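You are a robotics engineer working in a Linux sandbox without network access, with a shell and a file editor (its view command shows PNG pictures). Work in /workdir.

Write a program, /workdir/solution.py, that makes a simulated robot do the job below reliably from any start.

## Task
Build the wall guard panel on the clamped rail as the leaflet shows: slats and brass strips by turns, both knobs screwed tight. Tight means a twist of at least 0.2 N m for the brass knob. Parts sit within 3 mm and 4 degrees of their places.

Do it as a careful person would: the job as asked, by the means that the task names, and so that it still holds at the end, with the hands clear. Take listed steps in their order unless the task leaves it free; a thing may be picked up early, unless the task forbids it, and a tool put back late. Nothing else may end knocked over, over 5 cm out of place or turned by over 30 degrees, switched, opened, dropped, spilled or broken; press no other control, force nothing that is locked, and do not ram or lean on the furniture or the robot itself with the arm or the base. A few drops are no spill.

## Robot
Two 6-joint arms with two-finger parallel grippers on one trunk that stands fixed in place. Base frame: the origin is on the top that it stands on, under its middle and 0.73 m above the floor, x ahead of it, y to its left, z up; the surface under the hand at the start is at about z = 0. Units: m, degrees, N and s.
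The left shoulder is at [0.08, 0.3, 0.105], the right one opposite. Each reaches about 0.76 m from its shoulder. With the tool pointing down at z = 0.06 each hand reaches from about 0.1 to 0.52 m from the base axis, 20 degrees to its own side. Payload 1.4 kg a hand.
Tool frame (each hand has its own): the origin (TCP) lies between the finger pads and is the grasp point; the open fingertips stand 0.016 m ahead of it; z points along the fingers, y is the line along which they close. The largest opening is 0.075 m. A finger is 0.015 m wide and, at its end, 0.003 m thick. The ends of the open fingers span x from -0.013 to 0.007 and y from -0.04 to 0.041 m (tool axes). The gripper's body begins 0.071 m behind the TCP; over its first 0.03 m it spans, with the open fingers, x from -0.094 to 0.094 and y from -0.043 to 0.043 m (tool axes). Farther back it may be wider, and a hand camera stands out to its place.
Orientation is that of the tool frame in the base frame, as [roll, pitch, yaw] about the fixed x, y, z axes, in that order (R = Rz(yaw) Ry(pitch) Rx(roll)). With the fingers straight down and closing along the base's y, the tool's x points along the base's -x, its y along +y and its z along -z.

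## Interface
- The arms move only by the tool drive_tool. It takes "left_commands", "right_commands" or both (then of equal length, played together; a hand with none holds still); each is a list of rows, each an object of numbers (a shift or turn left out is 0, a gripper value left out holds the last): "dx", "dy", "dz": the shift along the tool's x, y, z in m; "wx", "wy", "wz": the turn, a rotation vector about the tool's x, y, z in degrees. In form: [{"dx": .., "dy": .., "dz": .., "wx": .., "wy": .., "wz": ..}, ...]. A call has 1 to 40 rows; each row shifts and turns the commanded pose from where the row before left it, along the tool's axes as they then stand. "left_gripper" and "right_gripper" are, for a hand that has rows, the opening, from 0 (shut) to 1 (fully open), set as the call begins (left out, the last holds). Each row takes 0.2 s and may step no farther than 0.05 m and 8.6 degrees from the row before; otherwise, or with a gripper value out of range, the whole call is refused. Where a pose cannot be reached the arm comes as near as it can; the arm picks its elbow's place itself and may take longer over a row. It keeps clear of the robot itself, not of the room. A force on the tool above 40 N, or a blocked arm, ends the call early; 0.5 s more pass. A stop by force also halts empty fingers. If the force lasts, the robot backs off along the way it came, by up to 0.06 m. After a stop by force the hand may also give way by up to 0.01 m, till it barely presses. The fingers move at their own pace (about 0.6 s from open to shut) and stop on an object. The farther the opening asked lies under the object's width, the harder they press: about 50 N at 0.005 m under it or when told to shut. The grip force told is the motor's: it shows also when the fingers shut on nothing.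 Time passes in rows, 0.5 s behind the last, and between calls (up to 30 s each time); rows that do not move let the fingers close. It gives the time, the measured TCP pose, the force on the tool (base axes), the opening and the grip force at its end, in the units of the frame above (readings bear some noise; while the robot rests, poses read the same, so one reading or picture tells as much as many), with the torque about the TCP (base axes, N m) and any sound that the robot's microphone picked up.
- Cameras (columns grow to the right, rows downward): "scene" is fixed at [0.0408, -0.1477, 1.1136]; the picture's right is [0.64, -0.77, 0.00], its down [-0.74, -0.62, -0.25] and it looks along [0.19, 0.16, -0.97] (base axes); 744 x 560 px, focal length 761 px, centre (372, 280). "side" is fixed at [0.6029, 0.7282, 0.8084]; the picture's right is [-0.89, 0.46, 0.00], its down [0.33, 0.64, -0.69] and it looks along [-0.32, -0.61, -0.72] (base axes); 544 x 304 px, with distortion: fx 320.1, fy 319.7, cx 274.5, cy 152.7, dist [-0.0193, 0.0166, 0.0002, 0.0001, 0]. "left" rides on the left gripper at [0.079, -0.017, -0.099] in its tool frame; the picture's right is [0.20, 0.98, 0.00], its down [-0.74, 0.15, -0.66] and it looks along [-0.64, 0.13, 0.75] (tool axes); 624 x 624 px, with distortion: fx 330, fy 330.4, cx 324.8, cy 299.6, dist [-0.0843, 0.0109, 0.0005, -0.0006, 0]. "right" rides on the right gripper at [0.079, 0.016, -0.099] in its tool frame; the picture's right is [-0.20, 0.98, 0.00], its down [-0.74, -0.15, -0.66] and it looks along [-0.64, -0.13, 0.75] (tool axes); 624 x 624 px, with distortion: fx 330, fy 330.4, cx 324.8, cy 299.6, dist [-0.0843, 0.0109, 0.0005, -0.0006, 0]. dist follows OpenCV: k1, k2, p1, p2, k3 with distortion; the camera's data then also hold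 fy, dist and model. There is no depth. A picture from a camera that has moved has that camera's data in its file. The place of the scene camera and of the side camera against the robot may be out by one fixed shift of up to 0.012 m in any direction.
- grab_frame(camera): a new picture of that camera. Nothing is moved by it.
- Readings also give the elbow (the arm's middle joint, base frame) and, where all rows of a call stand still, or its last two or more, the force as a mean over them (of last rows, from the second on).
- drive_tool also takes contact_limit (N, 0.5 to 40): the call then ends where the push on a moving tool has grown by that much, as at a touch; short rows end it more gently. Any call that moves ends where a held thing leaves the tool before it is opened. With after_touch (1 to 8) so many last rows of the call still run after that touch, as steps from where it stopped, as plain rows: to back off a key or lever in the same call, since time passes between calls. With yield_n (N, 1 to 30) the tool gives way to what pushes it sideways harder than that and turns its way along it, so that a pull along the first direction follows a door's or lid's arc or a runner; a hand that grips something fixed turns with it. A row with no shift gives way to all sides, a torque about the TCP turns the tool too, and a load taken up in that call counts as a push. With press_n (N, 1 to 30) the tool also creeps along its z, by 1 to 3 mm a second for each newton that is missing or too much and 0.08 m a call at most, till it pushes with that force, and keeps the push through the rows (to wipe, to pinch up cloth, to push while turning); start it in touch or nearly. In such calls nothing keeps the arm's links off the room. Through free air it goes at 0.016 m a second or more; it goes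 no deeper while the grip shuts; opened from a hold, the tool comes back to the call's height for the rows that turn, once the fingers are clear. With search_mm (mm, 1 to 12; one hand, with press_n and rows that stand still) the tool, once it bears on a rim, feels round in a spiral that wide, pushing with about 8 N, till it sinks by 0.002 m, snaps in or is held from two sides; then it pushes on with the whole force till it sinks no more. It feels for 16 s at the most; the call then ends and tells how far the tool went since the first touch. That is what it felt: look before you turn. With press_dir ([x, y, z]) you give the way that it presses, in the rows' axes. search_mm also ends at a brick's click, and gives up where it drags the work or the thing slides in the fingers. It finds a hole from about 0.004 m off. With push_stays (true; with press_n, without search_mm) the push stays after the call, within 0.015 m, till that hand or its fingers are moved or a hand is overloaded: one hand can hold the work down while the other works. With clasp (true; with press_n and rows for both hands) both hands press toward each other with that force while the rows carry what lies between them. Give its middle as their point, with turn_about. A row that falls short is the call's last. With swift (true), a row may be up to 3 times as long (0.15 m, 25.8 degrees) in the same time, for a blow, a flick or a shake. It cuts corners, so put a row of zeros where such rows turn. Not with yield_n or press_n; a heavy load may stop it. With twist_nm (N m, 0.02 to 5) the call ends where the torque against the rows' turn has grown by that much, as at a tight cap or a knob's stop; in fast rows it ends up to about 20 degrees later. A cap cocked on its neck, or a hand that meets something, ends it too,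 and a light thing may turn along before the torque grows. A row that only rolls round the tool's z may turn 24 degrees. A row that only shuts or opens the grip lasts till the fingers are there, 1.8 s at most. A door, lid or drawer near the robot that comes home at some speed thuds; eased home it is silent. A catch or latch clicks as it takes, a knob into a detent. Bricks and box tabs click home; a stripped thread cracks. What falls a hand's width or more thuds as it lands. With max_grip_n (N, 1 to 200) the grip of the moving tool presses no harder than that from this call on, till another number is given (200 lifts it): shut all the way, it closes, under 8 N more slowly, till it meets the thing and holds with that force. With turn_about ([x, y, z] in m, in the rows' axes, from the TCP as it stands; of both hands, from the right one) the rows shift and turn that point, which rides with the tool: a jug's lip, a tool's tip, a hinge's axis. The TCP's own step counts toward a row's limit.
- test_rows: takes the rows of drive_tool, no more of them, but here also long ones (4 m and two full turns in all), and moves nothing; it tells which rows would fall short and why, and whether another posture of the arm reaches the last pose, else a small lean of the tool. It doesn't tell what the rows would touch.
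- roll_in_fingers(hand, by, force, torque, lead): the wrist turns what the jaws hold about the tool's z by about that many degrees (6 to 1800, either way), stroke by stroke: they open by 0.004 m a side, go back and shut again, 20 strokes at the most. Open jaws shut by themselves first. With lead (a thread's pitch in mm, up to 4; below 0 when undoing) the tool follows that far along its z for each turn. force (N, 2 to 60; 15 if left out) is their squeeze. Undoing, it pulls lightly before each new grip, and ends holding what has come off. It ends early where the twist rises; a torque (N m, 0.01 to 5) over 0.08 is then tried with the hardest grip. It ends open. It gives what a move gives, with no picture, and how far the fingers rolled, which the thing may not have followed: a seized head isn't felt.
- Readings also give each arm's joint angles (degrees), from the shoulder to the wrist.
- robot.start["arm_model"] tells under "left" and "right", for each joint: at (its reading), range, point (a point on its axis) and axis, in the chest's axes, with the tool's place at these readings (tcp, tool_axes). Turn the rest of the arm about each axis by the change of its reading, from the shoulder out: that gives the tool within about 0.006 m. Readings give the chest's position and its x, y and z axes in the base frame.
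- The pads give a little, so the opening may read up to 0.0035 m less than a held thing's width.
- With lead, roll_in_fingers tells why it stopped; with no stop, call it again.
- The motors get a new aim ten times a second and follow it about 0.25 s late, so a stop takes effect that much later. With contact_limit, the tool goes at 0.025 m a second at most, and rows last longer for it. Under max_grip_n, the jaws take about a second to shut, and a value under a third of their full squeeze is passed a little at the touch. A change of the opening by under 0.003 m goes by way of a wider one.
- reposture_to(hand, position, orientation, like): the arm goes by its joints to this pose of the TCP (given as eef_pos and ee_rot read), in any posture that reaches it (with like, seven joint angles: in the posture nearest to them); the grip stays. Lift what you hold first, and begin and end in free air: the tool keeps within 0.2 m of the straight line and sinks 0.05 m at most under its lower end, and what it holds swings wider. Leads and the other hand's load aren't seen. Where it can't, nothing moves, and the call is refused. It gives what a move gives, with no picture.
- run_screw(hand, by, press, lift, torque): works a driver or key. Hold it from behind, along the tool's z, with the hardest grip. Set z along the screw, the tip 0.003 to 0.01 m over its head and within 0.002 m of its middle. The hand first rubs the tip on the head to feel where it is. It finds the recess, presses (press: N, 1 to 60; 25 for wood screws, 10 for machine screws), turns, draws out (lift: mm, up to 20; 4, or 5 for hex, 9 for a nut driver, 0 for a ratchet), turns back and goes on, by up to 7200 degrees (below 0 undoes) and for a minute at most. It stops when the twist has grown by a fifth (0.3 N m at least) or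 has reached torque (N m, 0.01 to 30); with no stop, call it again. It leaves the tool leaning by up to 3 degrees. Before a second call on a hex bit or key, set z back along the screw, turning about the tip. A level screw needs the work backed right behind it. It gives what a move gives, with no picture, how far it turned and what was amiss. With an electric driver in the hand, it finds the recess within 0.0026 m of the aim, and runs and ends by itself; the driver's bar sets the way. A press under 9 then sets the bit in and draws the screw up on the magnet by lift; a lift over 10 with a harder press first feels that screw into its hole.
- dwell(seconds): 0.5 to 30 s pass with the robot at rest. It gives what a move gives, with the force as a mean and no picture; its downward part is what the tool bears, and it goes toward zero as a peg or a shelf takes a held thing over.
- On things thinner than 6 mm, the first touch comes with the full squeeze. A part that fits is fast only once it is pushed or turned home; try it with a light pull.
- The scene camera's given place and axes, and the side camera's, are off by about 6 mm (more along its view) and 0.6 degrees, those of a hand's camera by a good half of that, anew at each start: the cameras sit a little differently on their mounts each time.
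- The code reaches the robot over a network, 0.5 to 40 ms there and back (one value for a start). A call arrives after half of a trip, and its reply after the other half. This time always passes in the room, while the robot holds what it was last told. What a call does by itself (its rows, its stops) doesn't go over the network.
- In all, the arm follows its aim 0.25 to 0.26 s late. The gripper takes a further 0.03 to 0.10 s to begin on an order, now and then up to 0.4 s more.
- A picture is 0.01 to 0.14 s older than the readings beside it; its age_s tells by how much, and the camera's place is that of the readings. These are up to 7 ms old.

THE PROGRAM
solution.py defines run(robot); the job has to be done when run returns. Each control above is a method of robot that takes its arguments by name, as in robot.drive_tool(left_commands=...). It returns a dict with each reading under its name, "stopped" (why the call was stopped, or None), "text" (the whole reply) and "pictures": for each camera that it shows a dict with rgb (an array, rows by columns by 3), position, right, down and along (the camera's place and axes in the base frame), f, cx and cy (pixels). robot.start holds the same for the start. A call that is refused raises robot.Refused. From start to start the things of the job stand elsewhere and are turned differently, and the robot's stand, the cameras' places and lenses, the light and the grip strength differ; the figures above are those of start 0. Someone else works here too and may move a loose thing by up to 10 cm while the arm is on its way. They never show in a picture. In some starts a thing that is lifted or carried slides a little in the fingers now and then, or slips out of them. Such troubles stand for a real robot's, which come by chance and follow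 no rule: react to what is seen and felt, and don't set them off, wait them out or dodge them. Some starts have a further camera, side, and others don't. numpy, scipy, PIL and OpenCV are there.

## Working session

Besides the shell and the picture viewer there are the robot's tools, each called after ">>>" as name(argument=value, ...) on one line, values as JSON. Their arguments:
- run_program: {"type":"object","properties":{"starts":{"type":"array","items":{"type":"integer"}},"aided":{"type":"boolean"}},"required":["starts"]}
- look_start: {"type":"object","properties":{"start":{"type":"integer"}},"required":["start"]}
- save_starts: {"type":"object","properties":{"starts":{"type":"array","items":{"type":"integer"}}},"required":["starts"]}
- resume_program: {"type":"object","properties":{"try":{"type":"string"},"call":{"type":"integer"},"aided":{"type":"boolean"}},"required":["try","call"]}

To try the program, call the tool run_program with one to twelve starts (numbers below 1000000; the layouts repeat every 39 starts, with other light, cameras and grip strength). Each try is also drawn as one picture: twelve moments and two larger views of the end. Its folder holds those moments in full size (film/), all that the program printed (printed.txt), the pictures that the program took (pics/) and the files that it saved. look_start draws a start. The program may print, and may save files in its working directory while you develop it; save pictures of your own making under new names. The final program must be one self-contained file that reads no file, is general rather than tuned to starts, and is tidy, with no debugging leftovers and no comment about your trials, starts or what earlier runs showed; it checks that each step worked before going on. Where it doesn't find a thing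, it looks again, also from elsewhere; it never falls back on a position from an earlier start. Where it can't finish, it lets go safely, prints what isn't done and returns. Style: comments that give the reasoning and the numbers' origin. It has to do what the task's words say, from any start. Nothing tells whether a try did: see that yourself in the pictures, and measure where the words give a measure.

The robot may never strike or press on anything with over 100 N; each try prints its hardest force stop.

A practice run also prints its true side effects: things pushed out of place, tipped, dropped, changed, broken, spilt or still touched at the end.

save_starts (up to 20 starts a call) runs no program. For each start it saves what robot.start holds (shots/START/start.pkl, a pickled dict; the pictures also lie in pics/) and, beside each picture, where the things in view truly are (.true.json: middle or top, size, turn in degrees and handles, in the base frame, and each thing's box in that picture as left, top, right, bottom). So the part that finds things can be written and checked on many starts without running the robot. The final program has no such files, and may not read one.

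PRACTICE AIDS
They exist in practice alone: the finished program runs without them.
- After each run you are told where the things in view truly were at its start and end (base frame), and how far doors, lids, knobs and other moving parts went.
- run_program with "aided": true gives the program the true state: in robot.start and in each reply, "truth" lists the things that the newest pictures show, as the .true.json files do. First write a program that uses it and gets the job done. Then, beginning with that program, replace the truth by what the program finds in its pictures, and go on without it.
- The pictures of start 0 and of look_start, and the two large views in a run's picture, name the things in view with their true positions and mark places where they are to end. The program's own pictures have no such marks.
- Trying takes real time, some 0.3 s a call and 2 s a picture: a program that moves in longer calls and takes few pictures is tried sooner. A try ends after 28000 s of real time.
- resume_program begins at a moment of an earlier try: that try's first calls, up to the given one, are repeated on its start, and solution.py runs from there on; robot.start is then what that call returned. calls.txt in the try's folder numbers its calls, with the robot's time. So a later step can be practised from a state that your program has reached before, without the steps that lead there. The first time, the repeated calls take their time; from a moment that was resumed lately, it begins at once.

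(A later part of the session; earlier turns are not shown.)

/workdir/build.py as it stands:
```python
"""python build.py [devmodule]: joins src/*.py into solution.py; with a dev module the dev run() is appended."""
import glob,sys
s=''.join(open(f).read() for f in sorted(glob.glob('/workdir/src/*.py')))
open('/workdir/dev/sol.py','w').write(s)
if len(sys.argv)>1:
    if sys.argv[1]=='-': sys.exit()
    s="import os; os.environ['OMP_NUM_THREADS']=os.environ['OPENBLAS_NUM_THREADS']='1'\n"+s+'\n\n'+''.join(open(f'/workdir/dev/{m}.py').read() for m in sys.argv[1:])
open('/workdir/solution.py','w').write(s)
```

```bash
cd /workdir && grep -v SNAP runs/012_start36/notes.txt | cut -c1-170 | head -120
```

```text
  50  112s found 15 40.49
  56  162s take  knob [ 68. -13.   9.] l5.7(t11/30 u1 w26 fall0) 0.53 [ 0.  -0.  -0.1  0.7 -0.1  0. ] l2.3
  59  168s grip  l w25.5 g53 F[-1.6  1.3  0.1]
  66  183s load  l w25.5 g53 F[-0.2 -0.3 -1.4] 0.63 [ 0.7 -1.8  0.  -0.2  0.3 -1.3] l0.7 r1.7 s0.4
  69  189s lined [-0.3  0.1  0.1] 3.5mm
  72  194s set   [-0.1  0.   0.2 -0.1  0.1  1.7] l w25.5 g54 F[ 0.3 -0.2  1.6]
  76  200s seat  l w36.3 g0 F[0.1 0.8 0.3] 0.79 [ 2.2 -8.4 -0.6 -1.1 -0.4  0.4] l0.5 r1.7
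  82  223s take  stile [-200. -247.   76.] l1.0(t60/60 u2 w36 fall0) 0.93 [ 0.1  0.  -0.1  0.1 -0.2 -0.4] l1.1
  85  229s grip  l w35.5 g53 F[0.1 0.8 0.6]
  91  241s load  l w35.5 g53 F[-0.7  0.  -0.2] 0.88 [-0.  -0.  -0.6  1.  -1.5 -0. ] l0.8 r0.4 s1.3
  98  252s lined [-0.   0.2 -0.1] 3.3mm
 101  252s load  l w35.5 g53 F[ 0.6  0.6 -1.7] 0.88 [ 0.   0.1 -0.2  0.1 -0.2 -0.2] l0.9 r0.5 s1.1
 105  258s lined [ 0.2 -0.4 -0.5] 0.9mm
 106  260s entry [-0.1 -0.1  0.1 -0.2  0.2  2.3] l w35.5 g53 F[ 0.3 -1.4 -0.1]
 109  260s load  l w35.5 g53 F[ 0.3 -1.4 -0.1] 0.89 [ 0.1  0.   0.1  0.3  0.8 -0.1] l0.7 r0.4 s0.9
 109  260s in    [-0.5  0.6  2.2]
 111  264s down  [-0.2 -0.1  0.1 -0.1  0.7  2.9] l w35.9 g7 F[ 1.  -0.1 -0.6]
 112  267s down  [-0.1  0.   0.1  0.6 -0.   1.5] l w35.9 g8 F[-0.3  0.7  0.4]
 113  269s down  [-0.1  0.   0.1  0.7 -0.   1.8] l w35.9 g8 F[ 0.7 -0.7 -0.4]
 114  272s down  [-0.4 -0.5  0.1  0.7 -0.4  4.8] l w35.9 g8 F[ 0.7  0.  -0.3]
 115  275s down  [-0.1 -0.1  0.1  0.9 -0.6  1.7] l w35.9 g8 F[ 0.1 -0.1 -0.3]
 116  277s down  [-0.1 -0.1  0.2  1.5  0.   1.6] l w35.9 g8 F[ 0.3 -0.2 -0.5]
 117  279s down  [-0.  -0.1  0.1  1.5 -0.5  1.5] l w35.9 g8 F[ 0.1 -0.5  0. ]
 121  283s seat  l w45.9 g0 F[ 0.6 -1.1 -1. ] 0.94 [-0.1  0.4  0.3 -0.6 -0.6  0.2] l2.0 r1.0
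 126  303s take  stile [-264. -175.   76.] l1.0(t60/60 u6 w28 fall0) 0.85 [ 0.1  0.1 -0.5 -1.8 -0.  -0. ] l0.9
 130  311s grip  l w27.8 g53 F[ 0.4 -0.1  0.1]
 136  322s load  l w27.8 g53 F[-1.4  0.2 -1.4] 0.90 [ 0.2  0.1  0.3 -0.5 -0.4 -0.3] l0.8 r1.3 s2.6
 143  333s lined [-0.1  0.2 -0.2] 2.1mm
 144  336s entry [ 0.1  0.2  0.   1.1 -0.5 -1.5] l w27.8 g53 F[ 0.2 -0.9 -0.5]
 147  336s load  l w27.8 g53 F[ 0.2 -0.9 -0.5] 0.91 [ 0.   0.   0.1  0.2  0.5 -0.2] l0.7 r1.3 s2.1
 147  336s in    [ 0.7  0.5 -1.6]
 149  340s down  [ 0.2  0.1  0.   1.2  0.2 -2.5] l w27.8 g7 F[ 0.8 -0.1 -0.6]
 150  343s down  [ 0.2  0.1  0.   0.8  0.3 -2.7] l w27.8 g7 F[-0.9  1.3 -2. ]
 151  346s down  [-0.2 -0.2 -0.2  0.1 -0.6  0.6] l w27.8 g7 F[ 0.4 -0.6 -0.8]
 152  348s down  [-0.2 -0.3 -0.  -0.  -0.7  2.7] l w27.8 g7 F[ 0.3 -0.3 -1.1]
 153  351s down  [-0.2 -0.3  0.1  0.5 -0.6  2.4] l w27.8 g7 F[ 1.7 -0.1 -0.8]
 154  353s down  [ 0.  -0.1  0.1  0.5 -0.4  0.5] l w27.8 g7 F[-0.2 -0.6 -1. ]
 158  357s seat  l w37.7 g0 F[-1.  -1.1  0.2] 0.88 [ 0.1  0.1 -0.2 -0.1  0.3  0.7] l1.7 r1.1
 165  380s take  slat [-20. 206.  15.] l2.7(t36/36 u49 w10 fall3) 0.93 [-0.1  0.1 -0.1  0.1 -0.7  0.4] l1.0
 168  387s grip  l w9.2 g53 F[0.2 0.1 0.9]
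 175  404s load  l w8.9 g52 F[-0.3 -0.4  0.9] 0.95 [ 0.  -1.6  0.3  0.6 -1.5  0.2] l1.1 r1.0 s3.1
 183  417s lined [ 0.2 -0.6 -2.3  0.1 -0.6 -2.3] 3.4mm
 186  417s load  l w8.9 g53 F[ 1.5 -0.3 -0.2] 0.95 [ 0.  -0.3 -0.1 -0.5 -0.5 -0.2] l0.6 r1.0 s3.2
 194  429s lined [ 0.6 -0.1  0.5 -0.4 -0.1  0.1] 2.8mm
 197  429s load  l w8.9 g52 F[ 0.2 -0.2  0.5] 0.95 [0.  0.1 0.  0.2 0.  0.1] l0.8 r1.0 s2.8
 205  440s lined [ 0.3  0.1  2.2 -0.2  0.1  2.2] 0.6mm
 206  442s entry [ 0.3  0.1 -0.2 -0.4 -0.5 -0.6] l w8.9 g53 F[ 1.1 -0.4  0.1]
 207  444s entry [ 0.3 -0.1 -0.2  0.4 -1.3 -1.4] l w8.9 g53 F[ 0.1 -1.1  0.7]
 208  446s entry [-0.8  0.1 -0.4 -0.7 -2.1  2.8] l w8.9 g52 F[ 0.  -0.6  0.6]
 211  446s load  l w8.9 g52 F[ 0.  -0.6  0.6] 0.93 [-0.2 -0.1 -0.1 -0.1 -0.1  0.2] l0.7 r0.9 s2.3
 211  446s in    [ 0.4 -2.4  0.4 -1.6 -2.3  4.3]
 215  450s load  l w8.9 g53 F[-1.7  2.  -1.5] 0.95 [ 0.1 -0.  -0.1 -1.  -0.9 -0.2] l0.8 r0.9 s3.0
 216  452s lined [ 0.1 -0.2 -0.3  0.5 -0.2 -1. ] 2.0mm
 217  454s entry [ 0.1  0.1  0.1 -0.2  0.2 -0.9] l w8.9 g53 F[ 0.1 -0.6  0.4]
 218  456s entry [-0.3  0.1 -0.2 -0.9 -2.1 -0.5] l w8.9 g53 F[ 1.1 -1.  -0.3]
 219  458s entry [-0.4 -0.  -0.4 -1.2 -2.6  1.3] l w8.9 g53 F[-1.4  1.1 -1.4]
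 222  458s load  l w8.9 g53 F[-1.4  1.1 -1.4] 0.95 [-0.1 -0.   0.1  0.7  0.7  0.2] l0.4 r1.0 s2.5
 222  458s in    [ 0.5 -2.2  0.4 -0.8 -2.2  2.6]
 223  462s down  [-0.2  0.1 -0.4 -0.3 -0.9 -0.8] l w8.9 g53 F[ 1.  -1.1 -0.2]
 224  465s down  [-1.3 -2.8  0.   0.9 -0.7 25.5] l w9.2 g53 F[ 0.8 -0.8 12. ]
 225  468s down  [-1.5 -3.8 -0.2  0.9 -0.6 30.3] l w9.2 g53 F[-0.8 -1.1 12.9]
 226  471s down  [-1.4 -3.8 -0.2  1.  -0.6 29.7] l w9.2 g53 F[-0.6 -1.1 12.4]
 227  474s down  [-1.3 -3.6 -0.1  0.9 -0.7 29.6] l w9.2 g53 F[-0.8 -1.6 12.3]
 228  477s down  [-1.3 -3.7 -0.1  0.9 -0.7 30. ] l w9.2 g53 F[-1.9 -0.5 12.6]
 229  480s down  [-1.2 -3.6 -0.1  0.9 -0.6 29.7] l w9.2 g53 F[-1.1 -1.5 11.7]
 230  483s down  [-1.1 -3.7 -0.1  0.9 -0.6 30. ] l w9.2 g54 F[-0.3 -2.5 14.6]
 231  486s down  [-1.  -3.6  0.   1.2 -0.5 29.4] l w9.2 g53 F[-0.8 -2.  11.7]
 232  490s down  [-1.  -3.7 -0.   1.2 -0.4 30.2] l w9.2 g53 F[ 0.4 -1.2 13.5]
 233  493s down  [-1.  -3.6 -0.1  1.2 -0.4 29.9] l w9.2 g53 F[-1.6 -1.4 13. ]
 234  496s down  [-1.  -3.7 -0.   1.1 -0.5 30.1] l w9.2 g53 F[-1.2 -1.7 12.1]
 235  499s down  [-1.1 -3.7  0.   1.1 -0.6 30.1] l w9.2 g53 F[-0.1 -0.6 13.3]
 236  502s down  [-1.1 -3.8 -0.   1.  -0.6 30.2] l w9.2 g54 F[-0.4  0.7 13.5]
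   ! left hand out of reach, approached as far as the arm can row 1 (row 1: the arm can't take that pose from this posture; short by 0.0 m and 4.0 degrees)
 240  507s seat  l w20.0 g0 F[ 0.3  0.2 -0.2] 0.65 [ 0.  -0.   0.1  0.1  0.3 -0. ] l0.6 r0.5
 246  528s take  brass strip [ -20. -317.   12.] r4.2(t1/90 u0 w12 fall18) 0.83 [-0.  -0.   0.2  0.5  0.2  0. ] r0.4
 249  534s grip  r w9.2 g54 F[0.6 0.3 1. ]
 255  547s load  r w9.2 g53 F[-0.3  0.4 -0.8] 0.71 [-0.3  0.  -0.2  1.8 -1.7 -2.5] r1.7 l1.0 s1.8
 259  554s lined [ 0.1  0.1 -0.2 -0.7  0.   0.8] 6.3mm
 262  554s load  r w9.2 g53 F[ 0.   0.  -1.2] 0.72 [-0.3 -0.2  0.8 -1.4 -0.4 -0.9] r2.2 l1.0 s2.1
 263  557s lined [-0.3  0.1  0.7 -0.4  0.   1.8] 2.8mm
 266  557s load  r w9.2 g53 F[-0.1  0.2 -1.3] 0.71 [ 0.1 -0.1 -0.7  0.8  0.4  0.1] r1.9 l1.0 s1.8
 268  560s lined [-0.3  0.3 -0.6 -0.   0.3 -1.8] 3.3mm
 271  560s load  r w9.2 g53 F[ 0.7  0.6 -1. ] 0.72 [-0.  -0.  -0.1 -0.1 -0.2 -0.2] r2.1 l1.0 s1.8
 272  563s lined [-0.2 -0.  -0.1 -0.1  0.  -1.1] 2.0mm
 273  565s entry [ 0.1  0.1  0.2 -0.2 -0.3  1.8] r w9.2 g54 F[-0.3  0.3 -0.3]
 274  567s entry [-0.4  0.4  0.4  0.4  1.7 -0.2] r w9.2 g53 F[ 0.4  0.7 -0.8]
 275  569s entry [0.4 0.2 0.2 0.7 0.2 1.1] r w9.2 g53 F[-0.1  0.4 -0.3]
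 278  569s load  r w9.2 g53 F[-0.1  0.4 -0.3] 0.75 [-0.1 -0.2  0.8 -1.7  0.6  0.5] r1.4 l0.8 s1.9
 278  569s in    [ 1.5  1.2  1.3 -2.3  1.1  2.5]
 279  572s down  [ 0.8 -1.6 -0.  -1.   0.1 26.7] r w9.2 g53 F[-0.4 -1.5  7.3]
 280  575s down  [ 0.9 -1.9 -0.2 -0.2 -0.  29.8] r w9.2 g53 F[-1.8 -2.2  7.5]
 281  579s down  [ 0.9 -2.  -0.4 -0.7  0.5 30. ] r w9.2 g53 F[-0.8 -0.8  8.9]
 282  582s down  [ 0.8 -1.9 -0.2 -0.3  0.6 30.1] r w9.2 g53 F[-0.6 -1.8  7.1]
 283  585s down  [ 0.8 -1.8 -0.1 -0.1  0.6 30. ] r w9.2 g53 F[-1.7 -0.4  7.5]
 284  589s down  [ 0.8 -1.9 -0.2  0.1  0.5 30.1] r w9.2 g53 F[-1.1 -0.8  8.2]
 285  592s down  [ 0.8 -1.7 -0.2 -0.3  0.8 29.9] r w9.2 g54 F[-2.  -1.9  7.7]
 286  595s down  [ 0.9 -1.9 -0.2 -0.2  1.  30.1] r w9.2 g53 F[-1.3 -0.6  8.3]
 287  599s down  [ 0.8 -1.9 -0.3 -0.1  0.9 30. ] r w9.2 g53 F[-1.8 -0.9  6.7]
 288  602s down  [ 0.8 -1.7 -0.3  0.2  0.8 30.1] r w9.2 g53 F[-1.4 -0.3  6.9]
 289  605s down  [ 0.8 -1.9 -0.2 -0.5  1.  29.8] r w9.2 g53 F[-0.8 -0.5  8. ]
 290  609s down  [ 0.8 -1.7 -0.4  0.   1.1 30.3] r w9.2 g53 F[-1.7  0.1  7.9]
 291  612s down  [ 0.8 -1.9 -0.4  0.1  1.  29.7] r w9.2 g53 F[-2.2 -1.7  7.7]
 292  615s down  [ 0.8 -1.5 -0.4 -0.   0.9 30.1] r w9.2 g53 F[-1.6 -1.3  8.3]
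 296  620s seat  r w22.2 g0 F[ 1.1  0.2 -0.8] 0.54 [-0.1 -0.3  0.3 -1.1  0.1 -3.1] r1.7 l1.4
 301  633s take  slat [-20. 280.  15.] l2.4(t36/36 u49 w10 fall0) 0.78 [ 0.   0.  -0.2  0.1 -0.3  0.3] l1.4
 311  657s grip  l w8.9 g54 F[ 0.5 -0.5  0.4]
 318  674s load  l w8.9 g53 F[-1.4  0.   0.7] 0.93 [ 0.2 -1.1  0.2 -1.7 -2.   0.8] l1.1 r3.5 s2.7
 326  695s lined [-0.8  1.4 -7.2 -1.   1.5 -4.8] 4.2mm
 329  695s load  l w8.9 g53 F[-0.8  0.9 -0.6] 0.91 [ 2.7  0.9  0.3 -0.4  0.6  4.2] l0.6 r2.8 s2.1
 337  714s lined [-0.7  0.6 -7.  -1.8  0.7 -5.2] 6.3mm
 340  714s load  l w8.9 g54 F[ 0.   0.3 -0.1] 0.85 [ 2.6  0.1  0.1 -0.8  1.   3.3] l0.9 r2.6 s1.6
 348  734s lined [-1.2  0.8 -6.9 -1.   0.9 -4.4] 7.4mm
 351  734s load  l w8.9 g53 F[-0.3  0.5 -0.5] 0.84 [ 2.7 -0.1  0.8  0.2 -0.2  1.4] l0.7 r3.4 s0.8
 359  753s lined [-0.8  1.2 -5.3 -1.4  1.4 -1.4] 8.4mm
 360  756s entry [-1.2 -1.7 -0.1 -1.5  0.8  4.8] l w8.9 g53 F[-0.6 -0.1  1.4]
 361  758s entry [-2.  -1.8 -0.7 -1.4 -3.4  3.5] l w8.9 g53 F[-1.2  0.2  1.9]
 362  761s entry [-4.2 -2.2 -1.3 -1.2 -5.7 12.8] l w8.9 g53 F[-0.6  1.3  3.6]
 365  761s load  l w8.9 g53 F[-0.6  1.3  3.6] 0.44 [ 1.  -0.   0.2 -0.   1.1 -0.4] l0.6 r3.2 s1.3
SETBACK the slat is not seen in the fingers
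END 365 760.9 106 82.467679369
```

```bash
cd /workdir && grep -v SNAP runs/012_start19/notes.txt | cut -c1-150 | awk '$3!="load" || 1' | sed -n 1,150p | grep -v " down .*F\[.* -\?[0-2]\.[0-9 ]*\]$" | head -120; ls runs/012_start36 | head -60
```

```text
  50  112s found 15 42.65
  56  159s take  stile [81. 24. 75.] r1.0(t66/66 u2 w36 fall0) 0.94 [ 0.1  0.1 -0.3  0.5  0.7 -0.3] r1.9
  62  170s grip  r w35.3 g58 F[ 0.7  0.5 -0.4]
  68  181s load  r w35.3 g58 F[ 0.7 -0.9 -0.9] 0.81 [ 0.2  1.7 -0.3  1.9 -0.9 -0.5] r0.5 l0.9 s0.7
  72  188s lined [-0.2  0.4  0.4] 3.1mm
  75  188s load  r w35.3 g58 F[-0.1  0.5 -1.1] 0.84 [-0.2 -1.6  0.1 -1.2  0.9  0.3] r0.7 l1.0 s1.5
  83  200s lined [0.3 0.1 1.1] 1.5mm
  84  203s entry [ 0.1 -0.2  0.1 -0.2  1.1  1.9] r w35.3 g58 F[0.1 0.7 0.8]
  87  203s load  r w35.3 g58 F[0.1 0.7 0.8] 0.82 [ 0.3  1.6  0.2  0.9 -0.8  0.1] r0.3 l0.8 s1.4
  87  203s in    [-2.   1.2  2.6]
  89  208s down  [ 3.3 -3.5 -1.4  3.3 -2.1 27.2] r w35.7 g9 F[-1.  -1.   4.2]
  90  211s down  [ 3.7 -4.2 -1.8  4.5 -2.2 29.5] r w35.7 g9 F[ 0.  -0.6  4.4]
  91  214s down  [ 3.8 -4.4 -1.9  5.6 -2.9 29.8] r w35.7 g8 F[-1.  -0.4  6.2]
  92  217s down  [ 4.1 -4.3 -2.   5.1 -2.8 29.9] r w35.7 g9 F[-0.7 -0.5  5.7]
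  93  220s down  [ 4.  -4.4 -2.   5.5 -2.6 29.8] r w35.7 g9 F[-0.1 -1.4  5.1]
  94  224s down  [ 4.1 -4.4 -2.   6.  -3.  29.9] r w35.7 g9 F[-0.8 -1.8  3.6]
  95  227s down  [ 4.2 -4.4 -2.3  6.8 -3.2 30.1] r w35.7 g9 F[ 0.3 -1.5  5.6]
  96  230s down  [ 4.1 -4.4 -2.   6.7 -2.7 30. ] r w35.7 g9 F[ 0.8 -1.   4.6]
 106  251s seat  r w46.0 g0 F[-0.2  0.   0. ] 0.95 [0.1 0.3 0.3 0.2 0.3 0.4] r1.8 l0.8
 113  278s take  stile [ 97. -83.  75.] l1.2(t66/66 u13 w28 fall0) 0.90 [ 0.   0.  -0.2 -0.3 -0.4 -0.4] l1.7
 117  285s grip  l w27.7 g58 F[-0.4  0.3  0.1]
 123  295s load  l w27.7 g58 F[ 0.6 -0.8 -0.4] 0.94 [ 0.3  0.   0.5  0.5 -1.1  0.8] l1.1 r1.3 s5.2
 131  307s lined [-0.1 -1.   0.1] 1.2mm
 132  310s entry [-1.1 -0.8 -0.1 -1.   0.4 12.3] l w27.7 g58 F[-0.5  1.3  0.7]
 135  310s load  l w27.7 g58 F[-0.5  1.3  0.7] 0.93 [-0.1 -0.  -0.1 -1.  -0.   0.6] l0.3 r1.2 s3.2
 135  310s in    [-0.1 -1.3 12.5]
 139  314s load  l w27.7 g58 F[ 1.3 -1.1 -0.3] 0.93 [ 0.1  0.  -0.1 -0.3 -0.6 -0.6] l1.0 r1.2 s4.3
 144  321s lined [-0.3  0.3  0.4] 2.4mm
 145  324s entry [ 0.1  0.2  0.1  0.5  0.3 -2.5] l w27.7 g58 F[ 0.1 -0.7  0.1]
 148  324s load  l w27.7 g58 F[ 0.1 -0.7  0.1] 0.95 [ 0.   0.  -0.1 -0.9 -0.2 -0.3] l1.6 r1.1 s3.1
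 148  324s in    [-0.3  0.4 -3.4]
 167  360s seat  l w38.0 g0 F[ 0.  -0.5 -0.9] 0.96 [-0.1  0.   0.2  0.2  0.3  0.4] l2.4 r1.0
 173  380s take  slat [-20. 280.  15.] l3.0(t36/36 u55 w10 fall3) 0.85 [ 0.   0.1 -0.2 -0.3 -0.3  0.1] l2.2
 177  388s grip  l w9.1 g58 F[0.5 0.  1.3]
 184  402s load  l w9.1 g58 F[-0.2 -0.4 -1. ] 0.89 [-0.  -0.8 -0.  -0.6 -2.8  1. ] l0.6 r0.8 s3.3
 187  408s lined [-0.4  0.3 -0.  -0.3  0.3  0.1] 3.0mm
 190  408s load  l w9.1 g58 F[ 0.4  0.5 -0.4] 0.91 [-0.  -0.2  0.  -0.3 -0.3 -0.2] l0.9 r0.9 s3.4
 191  410s lined [-0.3 -0.2 -0.1 -0.3 -0.2  0.2] 0.7mm
 192  413s entry [-0.1  0.1 -0.1  0.4 -0.7 -0.5] l w9.1 g58 F[-0.5  0.5 -0.8]
 193  415s entry [-0.2  0.   0.   0.4 -2.1 -0.9] l w9.1 g58 F[-0.4 -1.2 -0.2]
 194  417s entry [-1.1 -0.2  0.  -0.2 -2.4  3.8] l w9.1 g58 F[ 0.9  0.  -0.7]
 197  417s load  l w9.1 g58 F[ 0.9  0.  -0.7] 0.93 [-0.1  0.   0.2  0.6  0.7 -0.1] l0.8 r0.8 s4.1
 197  417s in    [ 0.8 -1.9  0.2  2.  -1.8  5.1]
 201  420s load  l w9.1 g58 F[-0.4  0.6 -1. ] 0.92 [ 0.1 -0.2 -0.   0.3  0.   0.2] l0.6 r0.8 s4.2
 209  433s lined [ 0.2 -0.1 -0.6  0.5 -0.1 -0.9] 3.6mm
 212  433s load  l w9.1 g58 F[ 0.  -0.6  0.3] 0.90 [ 0.   0.  -0.1 -1.1 -0.8 -0.2] l1.2 r0.8 s3.7
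 213  436s lined [ 0.2  0.1 -0.8  0.2  0.1 -1.1] 1.3mm
 214  438s entry [ 0.3  0.2  0.  -0.2  0.9 -1.2] l w9.1 g58 F[ 0.9 -0.2  0. ]
 215  440s entry [-0.5 -0.  -0.2  0.4 -2.2  0.8] l w9.1 g58 F[ 1.8 -2.1  1.4]
 216  442s entry [-1.3 -0.1  0.1 -0.3 -2.5  3.7] l w9.1 g58 F[ 0.1 -0.6 -0.8]
 219  442s load  l w9.1 g58 F[ 0.1 -0.6 -0.8] 0.92 [-0.2  0.1  0.2  0.8  0.8  0.1] l0.7 r0.9 s3.4
 219  442s in    [ 0.9 -1.7 -0.3  1.9 -1.6  5.6]
 223  446s load  l w9.1 g58 F[-0.6 -0.6 -0.3] 0.92 [ 0.1 -0.1 -0.1  0.2  0.1  0.3] l0.6 r0.8 s3.8
 230  458s lined [ 0.1 -0.2  0.7  0.3 -0.1  1.6] 2.6mm
 233  458s load  l w9.1 g58 F[1.  0.1 0.8] 0.89 [ 0.1  0.  -0.  -0.3 -0.2 -0.6] l0.9 r0.9 s3.5
 241  469s lined [-0.1 -0.3  0.3 -0.  -0.3  0.1] 1.2mm
 242  472s entry [ 0.2  0.2 -0.   0.5  0.7 -0.6] l w9.1 g58 F[ 2.3 -2.3  2. ]
 243  474s entry [ 0.1  0.3 -0.1 -0.1 -1.6 -0.6] l w9.1 g58 F[ 0.4 -2.   0.3]
 244  476s entry [-1.  -0.2  0.3  1.1 -1.2  5.3] l w9.1 g58 F[-0.8  1.9 -0.4]
 247  476s load  l w9.1 g58 F[-0.8  1.9 -0.4] 0.93 [-0.1  0.1  0.1 -0.1 -0.4  0.2] l0.8 r0.9 s3.6
 247  476s in    [ 0.9 -1.7  1.9  2.3 -1.6  6.8]
 251  480s load  l w9.1 g57 F[ 0.1 -0.5  0.6] 0.91 [ 0.1 -0.1 -0.2 -0.9 -0.7 -0.1] l1.5 r0.8 s3.6
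 257  490s lined [-0.3 -0.1 -0.1 -0.3 -0.1 -0. ] 1.8mm
 258  493s entry [ 0.1  0.1  0.  -0.3  0.5 -0.4] l w9.1 g58 F[ 0.1 -0.9  0. ]
 259  494s entry [-0.3 -0.1 -0.  -0.4 -2.2  0.7] l w9.1 g58 F[ 0.8 -1.2 -0.2]
 260  497s entry [-1.4 -0.1 -0.2 -0.6 -2.3  4.3] l w9.1 g58 F[-0.6  0.1 -0.8]
 263  497s load  l w9.1 g58 F[-0.6  0.1 -0.8] 0.93 [-0.1  0.   0.2  0.9  0.9  0. ] l0.8 r0.8 s3.6
 263  497s in    [ 0.7 -1.8  0.3  1.3 -1.7  6.2]
 267  500s load  l w9.1 g58 F[ 1.  -0.6  0.1] 0.90 [ 0.1 -0.1 -0.   0.7  0.   0.2] l0.8 r0.8 s3.9
 275  512s lined [ 0.2  0.1  1.5 -0.2  0.1  1.9] 1.1mm
 276  515s entry [ 0.4  0.2 -0.   0.3 -0.2 -0.7] l w9.1 g58 F[ 0.9 -0.2 -1.2]
 277  517s entry [ 0.1  0.2 -0.   0.1 -1.7 -1.1] l w9.1 g58 F[ 0.9 -1.5  0. ]
 278  520s entry [-1.  -0.2  0.1  1.3 -1.6  4.4] l w9.1 g58 F[-0.8  0.4 -1.4]
 281  520s load  l w9.1 g58 F[-0.8  0.4 -1.4] 0.94 [-0.1  0.2  0.  -0.5  0.3 -0.1] l0.7 r0.8 s3.5
 281  520s in    [ 1.  -1.6  1.1  1.7 -1.5  5.4]
 285  523s load  l w9.1 g58 F[-1.3  0.9 -1.2] 0.92 [ 0.1 -0.3 -0.   0.2 -0.3  0.3] l0.6 r0.8 s4.1
 287  527s lined [-0.1 -0.3  0.6 -0.4 -0.2  1. ] 1.8mm
 288  530s entry [ 0.3  0.3 -0.  -0.6  0.5 -0.5] l w9.1 g58 F[0.5 1.1 0.3]
 289  532s entry [-0.1  0.2 -0.2 -0.1 -1.5  0.2] l w9.1 g59 F[-1.3 -0.2 -0.5]
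 290  534s entry [-0.6 -0.   0.2  0.4 -1.9  2.9] l w9.1 g58 F[ 1.  -0.5  0.2]
 293  534s load  l w9.1 g58 F[ 1.  -0.5  0.2] 0.95 [-0.1  0.1  0.1 -0.   0.4 -0.3] l0.7 r0.8 s4.8
 293  534s in    [ 0.2 -1.5  0.5  1.3 -1.5  3.3]
 311  564s seat  l w20.1 g0 F[-0.7  0.4 -0.1] 0.93 [-0.2  0.3  0.  -0.   0.   0.5] l0.7 r0.7
 316  579s take  brass strip [ -20. -318.   11.] r4.8(t18/18 u40 w10 fall3) 0.89 [-0.  -0.   0.1  0.7  0.5  0.3] r0.5
 322  589s grip  r w9.1 g58 F[ 0.2 -0.4  1.2]
 328  601s load  r w9.1 g58 F[-0.7 -0.4 -1.5] 0.94 [-0.3  0.3 -0.4 -0.1 -0.5  1.6] r0.4 l0.4 s0.9
 333  609s lined [ 0.   0.2 -0.2 -0.1  0.2  0.1] 2.7mm
 336  609s load  r w9.1 g58 F[-0.9 -0.3 -1.1] 0.93 [-0.1  0.   0.1 -0.4  0.8 -0.1] r0.4 l0.4 s0.8
 337  611s lined [-0.   0.3 -0.  -0.2  0.3  0.1] 2.7mm
 340  611s load  r w9.1 g58 F[ 0.5  0.5 -0.9] 0.92 [ 0.1  0.   0.1 -0.7 -0.1 -0.2] r1.0 l0.4 s1.2
 343  616s lined [0.4 0.1 0.2 0.3 0.1 0.4] 2.2mm
 344  618s entry [-0.1  0.1  0.1 -0.3 -0.2 -0.5] r w9.1 g58 F[0.4 0.1 0.1]
 345  620s entry [-0.1  0.   0.   0.5  0.6 -0.6] r w9.1 g58 F[ 0.5  0.4 -0.4]
 346  622s entry [ 0.2 -0.2  0.1 -0.5  0.8  0.9] r w9.1 g58 F[-0.4  0.2 -1. ]
 349  622s load  r w9.1 g58 F[-0.4  0.2 -1. ] 0.94 [ 0.1 -0.1 -0.2  0.7  1.   0.5] r0.6 l0.4 s1.0
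 349  622s in    [-0.7  2.8  1.  -0.3  2.8  2.5]
 358  641s seat  r w20.1 g0 F[-0.6 -0.9  0.1] 0.94 [-0.5 -0.3 -0.1 -0.5  0.6  0.5] r0.4 l0.3
 363  656s take  slat [-20. 243.  15.] l3.0(t36/36 u55 w10 fall3) 0.92 [-0.   0.  -0.1  0.1 -0.7  0.3] l0.9
 366  662s grip  l w9.1 g58 F[ 0.3 -0.4  1.4]
 373  676s load  l w9.1 g58 F[-2.9  3.  -2.7] 0.93 [ 0.1 -1.   0.2 -0.9 -2.4  0.9] l0.6 r1.6 s4.1
 381  688s lined [-1.4 -0.9  2.2 -1.4 -0.9  3. ] 3.7mm
 384  688s load  l w9.1 g58 F[-0.6  0.6 -1.5] 0.92 [ 0.  -0.2  0.2  1.6  1.3 -0.4] l1.3 r1.6 s4.6
 387  693s lined [-0.3 -0.1 -0.3 -0.5 -0.1 -0.7] 2.8mm
 390  693s load  l w9.1 g58 F[ 0.  -0.2 -0.7] 0.93 [ 0.  -0.  -0.  -0.8 -0.2 -0.1] l0.8 r1.6 s4.4
 398  706s lined [ 0.6 -0.5  3.   1.1 -0.4  3.6] 0.9mm
 399  709s entry [ 0.  -0.   0.1  0.7  1.  -2.5] l w9.1 g58 F[ 0.8 -0.3  0.1]
 400  711s entry [-0.2 -0.1  0.2  0.3 -0.9 -2.7] l w9.1 g58 F[ 0.8 -1.5 -0.5]
 401  714s entry [-0.3 -0.   0.1  0.8 -0.7 -0.6] l w9.1 g58 F[-1.5  0.9 -0.7]
 404  714s load  l w9.1 g58 F[-1.5  0.9 -0.7] 0.93 [-0.1 -0.  -0.  -0.7 -0.3  0. ] l0.8 r1.7 s4.0
 404  714s in    [ 0.2 -1.  -2.   0.9 -1.  -0.3]
calls.txt
film
film.png
log.pkl
n0056_take.jpg
n0066_load.jpg
n0076_seat.jpg
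n0082_take.jpg
n0091_load.jpg
n0101_load.jpg
n0109_load.jpg
n0121_seat.jpg
n0126_take.jpg
n0136_load.jpg
n0147_load.jpg
n0158_seat.jpg
n0165_take.jpg
n0175_load.jpg
n0186_load.jpg
n0197_load.jpg
n0211_load.jpg
n0215_load.jpg
n0222_load.jpg
n0240_seat.jpg
n0246_take.jpg
n0255_load.jpg
n0262_load.jpg
n0266_load.jpg
n0271_load.jpg
n0278_load.jpg
n0296_seat.jpg
n0301_take.jpg
n0318_load.jpg
n0329_load.jpg
n0340_load.jpg
n0351_load.jpg
n0365_load.jpg
notes.txt
pics
printed.txt
snap121.pkl
snap158.pkl
snap240.pkl
snap296.pkl
snap50.pkl
snap76.pkl
solution.py
```

View /workdir/runs/012_start36/n0240_seat.jpg

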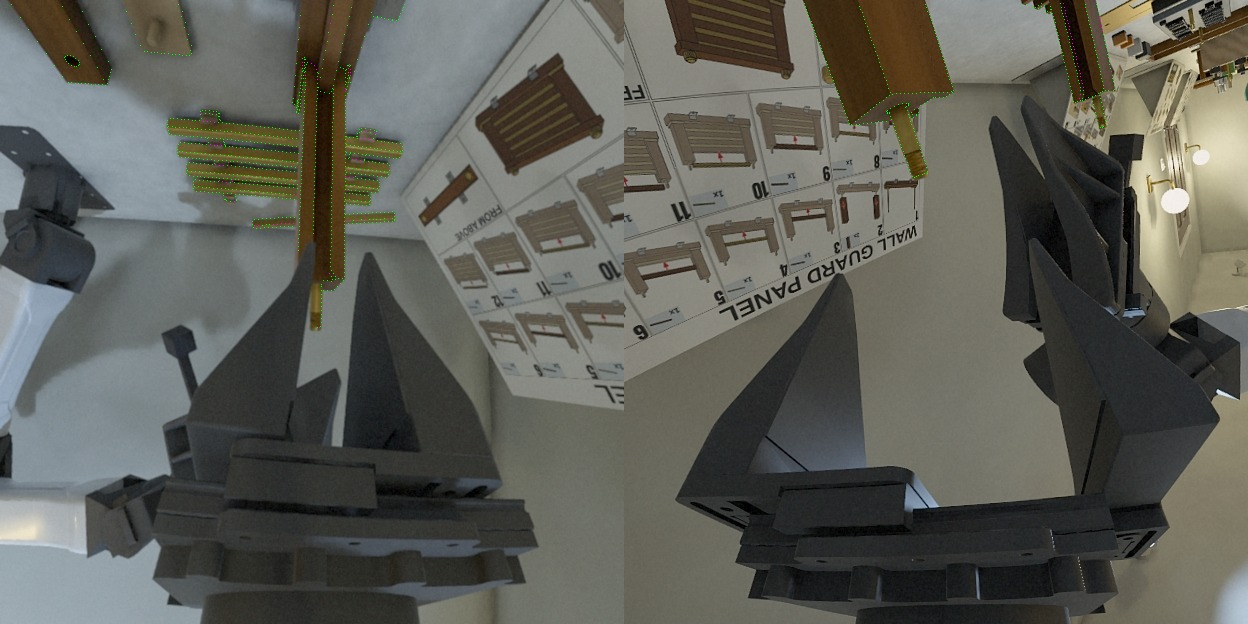

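```bash
cd /workdir && sed -n '/^  96 /,/^ 106 /p' runs/012_start19/notes.txt | cut -c1-150; sed -n '/^ 293 /,/^ 311 /p' runs/012_start19/notes.txt | cut -c1-150; tail -12 runs/012_start19/notes.txt | cut -c1-150; sed -n 220,228p runs/012_start36/calls.txt | cut -c1-200
cat > dev/y1.py <<'EOF'
def run(robot):
    for c in robot.start['pictures'] if robot.start.get('pictures') else ('scene','left','right','side'):
        try: robot.grab_frame(camera=c)
        except robot.Refused as e: print(e)
EOF
python build.py y1
```

```text
  96  230s down  [ 4.1 -4.4 -2.   6.7 -2.7 30. ] r w35.7 g9 F[ 0.8 -1.   4.6]
  97  234s down  [ 0.9 -1.2 -0.9  2.9 -0.7  4.5] r w35.7 g9 F[ 0.6  0.4 -1.4]
  98  236s down  [ 0.4 -0.6 -0.7  2.2 -0.2  3. ] r w35.7 g9 F[ 1.   1.  -0.3]
  99  239s down  [ 0.3 -0.6 -0.3  2.1 -0.3  2.5] r w35.7 g9 F[ 0.1 -0.2 -0.7]
 100  242s down  [ 0.5 -0.5 -0.3  1.3 -0.   4.1] r w35.7 g9 F[-0.2 -0.2 -0.2]
 101  244s down  [ 0.6 -0.5 -0.4  0.7  0.4  3.8] r w35.7 g9 F[ 0.7 -1.7 -1.4]
 102  247s down  [ 0.5 -0.3 -0.4  0.6  1.   4. ] r w35.7 g9 F[ 1.4  0.7 -1.2]
 106  251s seat  r w46.0 g0 F[-0.2  0.   0. ] 0.95 [0.1 0.3 0.3 0.2 0.3 0.4] r1.8 l0.8
 293  534s load  l w9.1 g58 F[ 1.  -0.5  0.2] 0.95 [-0.1  0.1  0.1 -0.   0.4 -0.3] l0.7 r0.8 s4.8
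 293  534s in    [ 0.2 -1.5  0.5  1.3 -1.5  3.3]
 294  537s down  [-0.1  0.2  0.1 -0.5  0.4 -0.2] l w9.1 g58 F[ 0.6 -1.1 -0.3]
 295  540s down  [-0.   0.2  0.1 -0.2  0.5  1.9] l w9.1 g58 F[0.9 0.  0.3]
 296  542s down  [-0.   0.2  0.  -0.2  0.3  1.9] l w9.1 g58 F[-0.5 -0.7 -0.3]
 297  545s down  [-0.   0.   0.1 -0.2 -0.2  2.3] l w9.1 g58 F[-0.3 -0.1  0.1]
 298  548s down  [-0.1  0.  -0.1 -0.4 -0.2  3. ] l w9.1 g58 F[ 1.5  0.6 -0.1]
 299  549s down  [-0.1  0.  -0.1 -0.4 -0.2  2.9] l w9.1 g58 F[ 0.4 -0.3 -0.1]
 300  550s down  [-0.1  0.  -0.1 -0.4 -0.2  2.9] l w9.1 g58 F[ 0.2 -0.3  0.2]
 301  551s down  [-0.1  0.  -0.1 -0.4 -0.2  2.8] l w9.1 g58 F[ 0.6  0.5 -0.1]
 302  552s down  [-0.1  0.  -0.1 -0.4 -0.2  2.7] l w9.1 g58 F[0.5 0.  0.5]
 303  553s down  [-0.   0.   0.1 -0.4 -0.1  2.7] l w9.1 g58 F[ 0.2 -0.4  0.6]
 304  554s down  [-0.   0.   0.1 -0.4 -0.1  2.7] l w9.1 g58 F[ 0.   0.9 -1. ]
 305  556s down  [-0.   0.   0.1 -0.5 -0.1  2.6] l w9.1 g58 F[-0.4 -0.4  0.5]
 306  557s down  [-0.   0.   0.1 -0.5 -0.1  2.6] l w9.1 g58 F[0.3 0.1 0.1]
 307  558s down  [-0.   0.1 -0.  -0.5 -0.1  2.5] l w9.1 g58 F[-0.8  0.5 -0.8]
 311  564s seat  l w20.1 g0 F[-0.7  0.4 -0.1] 0.93 [-0.2  0.3  0.  -0.   0.   0.5] l0.7 r0.7
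 404  714s load  l w9.1 g58 F[-1.5  0.9 -0.7] 0.93 [-0.1 -0.  -0.  -0.7 -0.3  0. ] l0.8 r1.7 s4.0
 404  714s in    [ 0.2 -1.  -2.   0.9 -1.  -0.3]
 405  717s down  [ 0.   0.3 -0.  -0.7  0.2  0. ] l w9.1 g58 F[-1.  -1.1 -0.1]
 406  720s down  [ 0.   0.3  0.1 -0.6  0.4 -0.5] l w9.1 g58 F[-0.2 -0.4  0.2]
 407  723s down  [-0.   0.2  0.  -1.   0.  -1. ] l w9.1 g58 F[-0.4  0.4 -0.5]
 408  725s down  [-0.4 -0.1  0.1 -0.9  0.1  0.6] l w9.1 g57 F[ 0.3 -0.2 -0.7]
 412  730s seat  l w20.1 g0 F[0.  0.7 1.2] 0.91 [ 0.3 -0.6 -0.1  0.5 -0.   0.1] l0.7 r1.5
SNAP 412
 419  753s take  brass strip [ -20. -280.   12.] r4.2(t4/90 u15 w12 fall13) 0.72 [ 0.  -0.   0.1  0.6  1.1  0. ] r0.5
 423  761s grip  r w9.1 g58 F[-0.3  0.   0.1]
SETBACK the right arm finds no free way
END 424 763.3 130 81.318108723
220 458.4 s grab_frame
221 458.5 s grab_frame
222 458.5 s grab_frame
223 461.8 s drive_tool
224 464.6 s drive_tool
225 467.7 s drive_tool
226 470.8 s drive_tool
227 473.9 s drive_tool
228 477.0 s drive_tool
```

>>> resume_program(try="012_start36", call=226)

```text
start 36: the program ran to its end; ended at 471 s after 4 calls; force stops 0; side effects: panel stile1 is still touched; panel slat4 is still touched; picture: runs/013_start36/film.png
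truly, at the start (base frame, m): grooved stile middle [0.114, -0.14, 0.076], turned 25.0 degrees; grooved stile middle [0.175, -0.211, 0.076], turned 133.0 degrees; teak slat middle [0.365, 0.417, 0.009], turned 1.0 degrees; brass strip middle [0.355, -0.171, 0.012], turned 0.0 degrees; teak slat middle [0.355, 0.352, 0.015], turned 0.0 degrees; brass strip middle [0.355, -0.208, 0.012], turned 0.0 degrees; teak slat middle [0.355, 0.315, 0.015], turned 0.0 degrees; brass strip middle [0.355, -0.245, 0.012], turned 0.0 degrees; teak slat middle [0.355, 0.278, 0.015], turned 0.0 degrees; brass strip middle [0.355, -0.282, 0.012], turned 0.0 degrees; teak slat middle [0.355, 0.241, 0.015], turned 0.0 degrees; brass strip middle [0.417, -0.372, 0.006], turned -162.0 degrees; top rail middle [0.194, 0.032, 0.009], turned 90.0 degrees; brass knob middle [0.307, 0.013, 0.01], turned -162.0 degrees; brass knob middle [0.443, 0.022, 0.01], turned 136.0 degrees; plate nut middle [0.375, 0.515, 0.01], turned 90.0 degrees
truly, at the end (base frame, m): grooved stile middle [0.375, -0.09, 0.1], turned 89.0 degrees; grooved stile middle [0.375, 0.16, 0.1], turned -89.0 degrees; teak slat middle [0.365, 0.417, 0.009], turned 1.0 degrees; brass strip middle [0.355, -0.171, 0.012], turned 0.0 degrees; teak slat middle [0.355, 0.352, 0.015], turned 0.0 degrees; brass strip middle [0.355, -0.208, 0.012], turned 0.0 degrees; teak slat middle [0.355, 0.315, 0.015], turned 0.0 degrees; brass strip middle [0.355, -0.245, 0.012], turned 0.0 degrees; teak slat middle [0.355, 0.278, 0.015], turned 0.0 degrees; brass strip middle [0.355, -0.282, 0.012], turned 0.0 degrees; teak slat middle [0.375, 0.035, 0.143], turned -90.0 degrees; brass strip middle [0.417, -0.372, 0.006], turned -162.0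 degrees; top rail middle [0.194, 0.032, 0.009], turned 90.0 degrees; brass knob middle [0.307, 0.013, 0.01], turned -162.0 degrees; brass knob middle [0.278, 0.196, 0.01], turned 163.0 degrees; leaflet middle [0.602, -0.066, 0.133], turned -89.0 degrees
```

```bash
cd /workdir && ls runs/013_start36/pics | tail; python - <<'EOF'
import cv2,glob,numpy as np
fs=[f for f in sorted(glob.glob('/workdir/runs/013_start36/pics/*.png')) if '000_' not in f][-4:]
print(fs)
ims=[(255*(cv2.imread(f)/255.)**.6).astype('u1') for f in fs]
h=max(i.shape[0] for i in ims);w=max(i.shape[1] for i in ims); ims=[np.pad(i,((0,h-i.shape[0]),(0,w-i.shape[1]),(0,0))) for i in ims]
ims+=[0*ims[0]]*(-len(ims)%2); cv2.imwrite('/workdir/tmp/a.png',np.vstack([np.hstack(ims[i:i+2]) for i in range(0,len(ims),2)]))
EOF
```

```text
262_scene.json
262_scene.png
263_left.json
263_left.png
264_right.json
264_right.png
265_side.json
265_side.png
['/workdir/runs/013_start36/pics/262_scene.png', '/workdir/runs/013_start36/pics/263_left.png', '/workdir/runs/013_start36/pics/264_right.png', '/workdir/runs/013_start36/pics/265_side.png']
```

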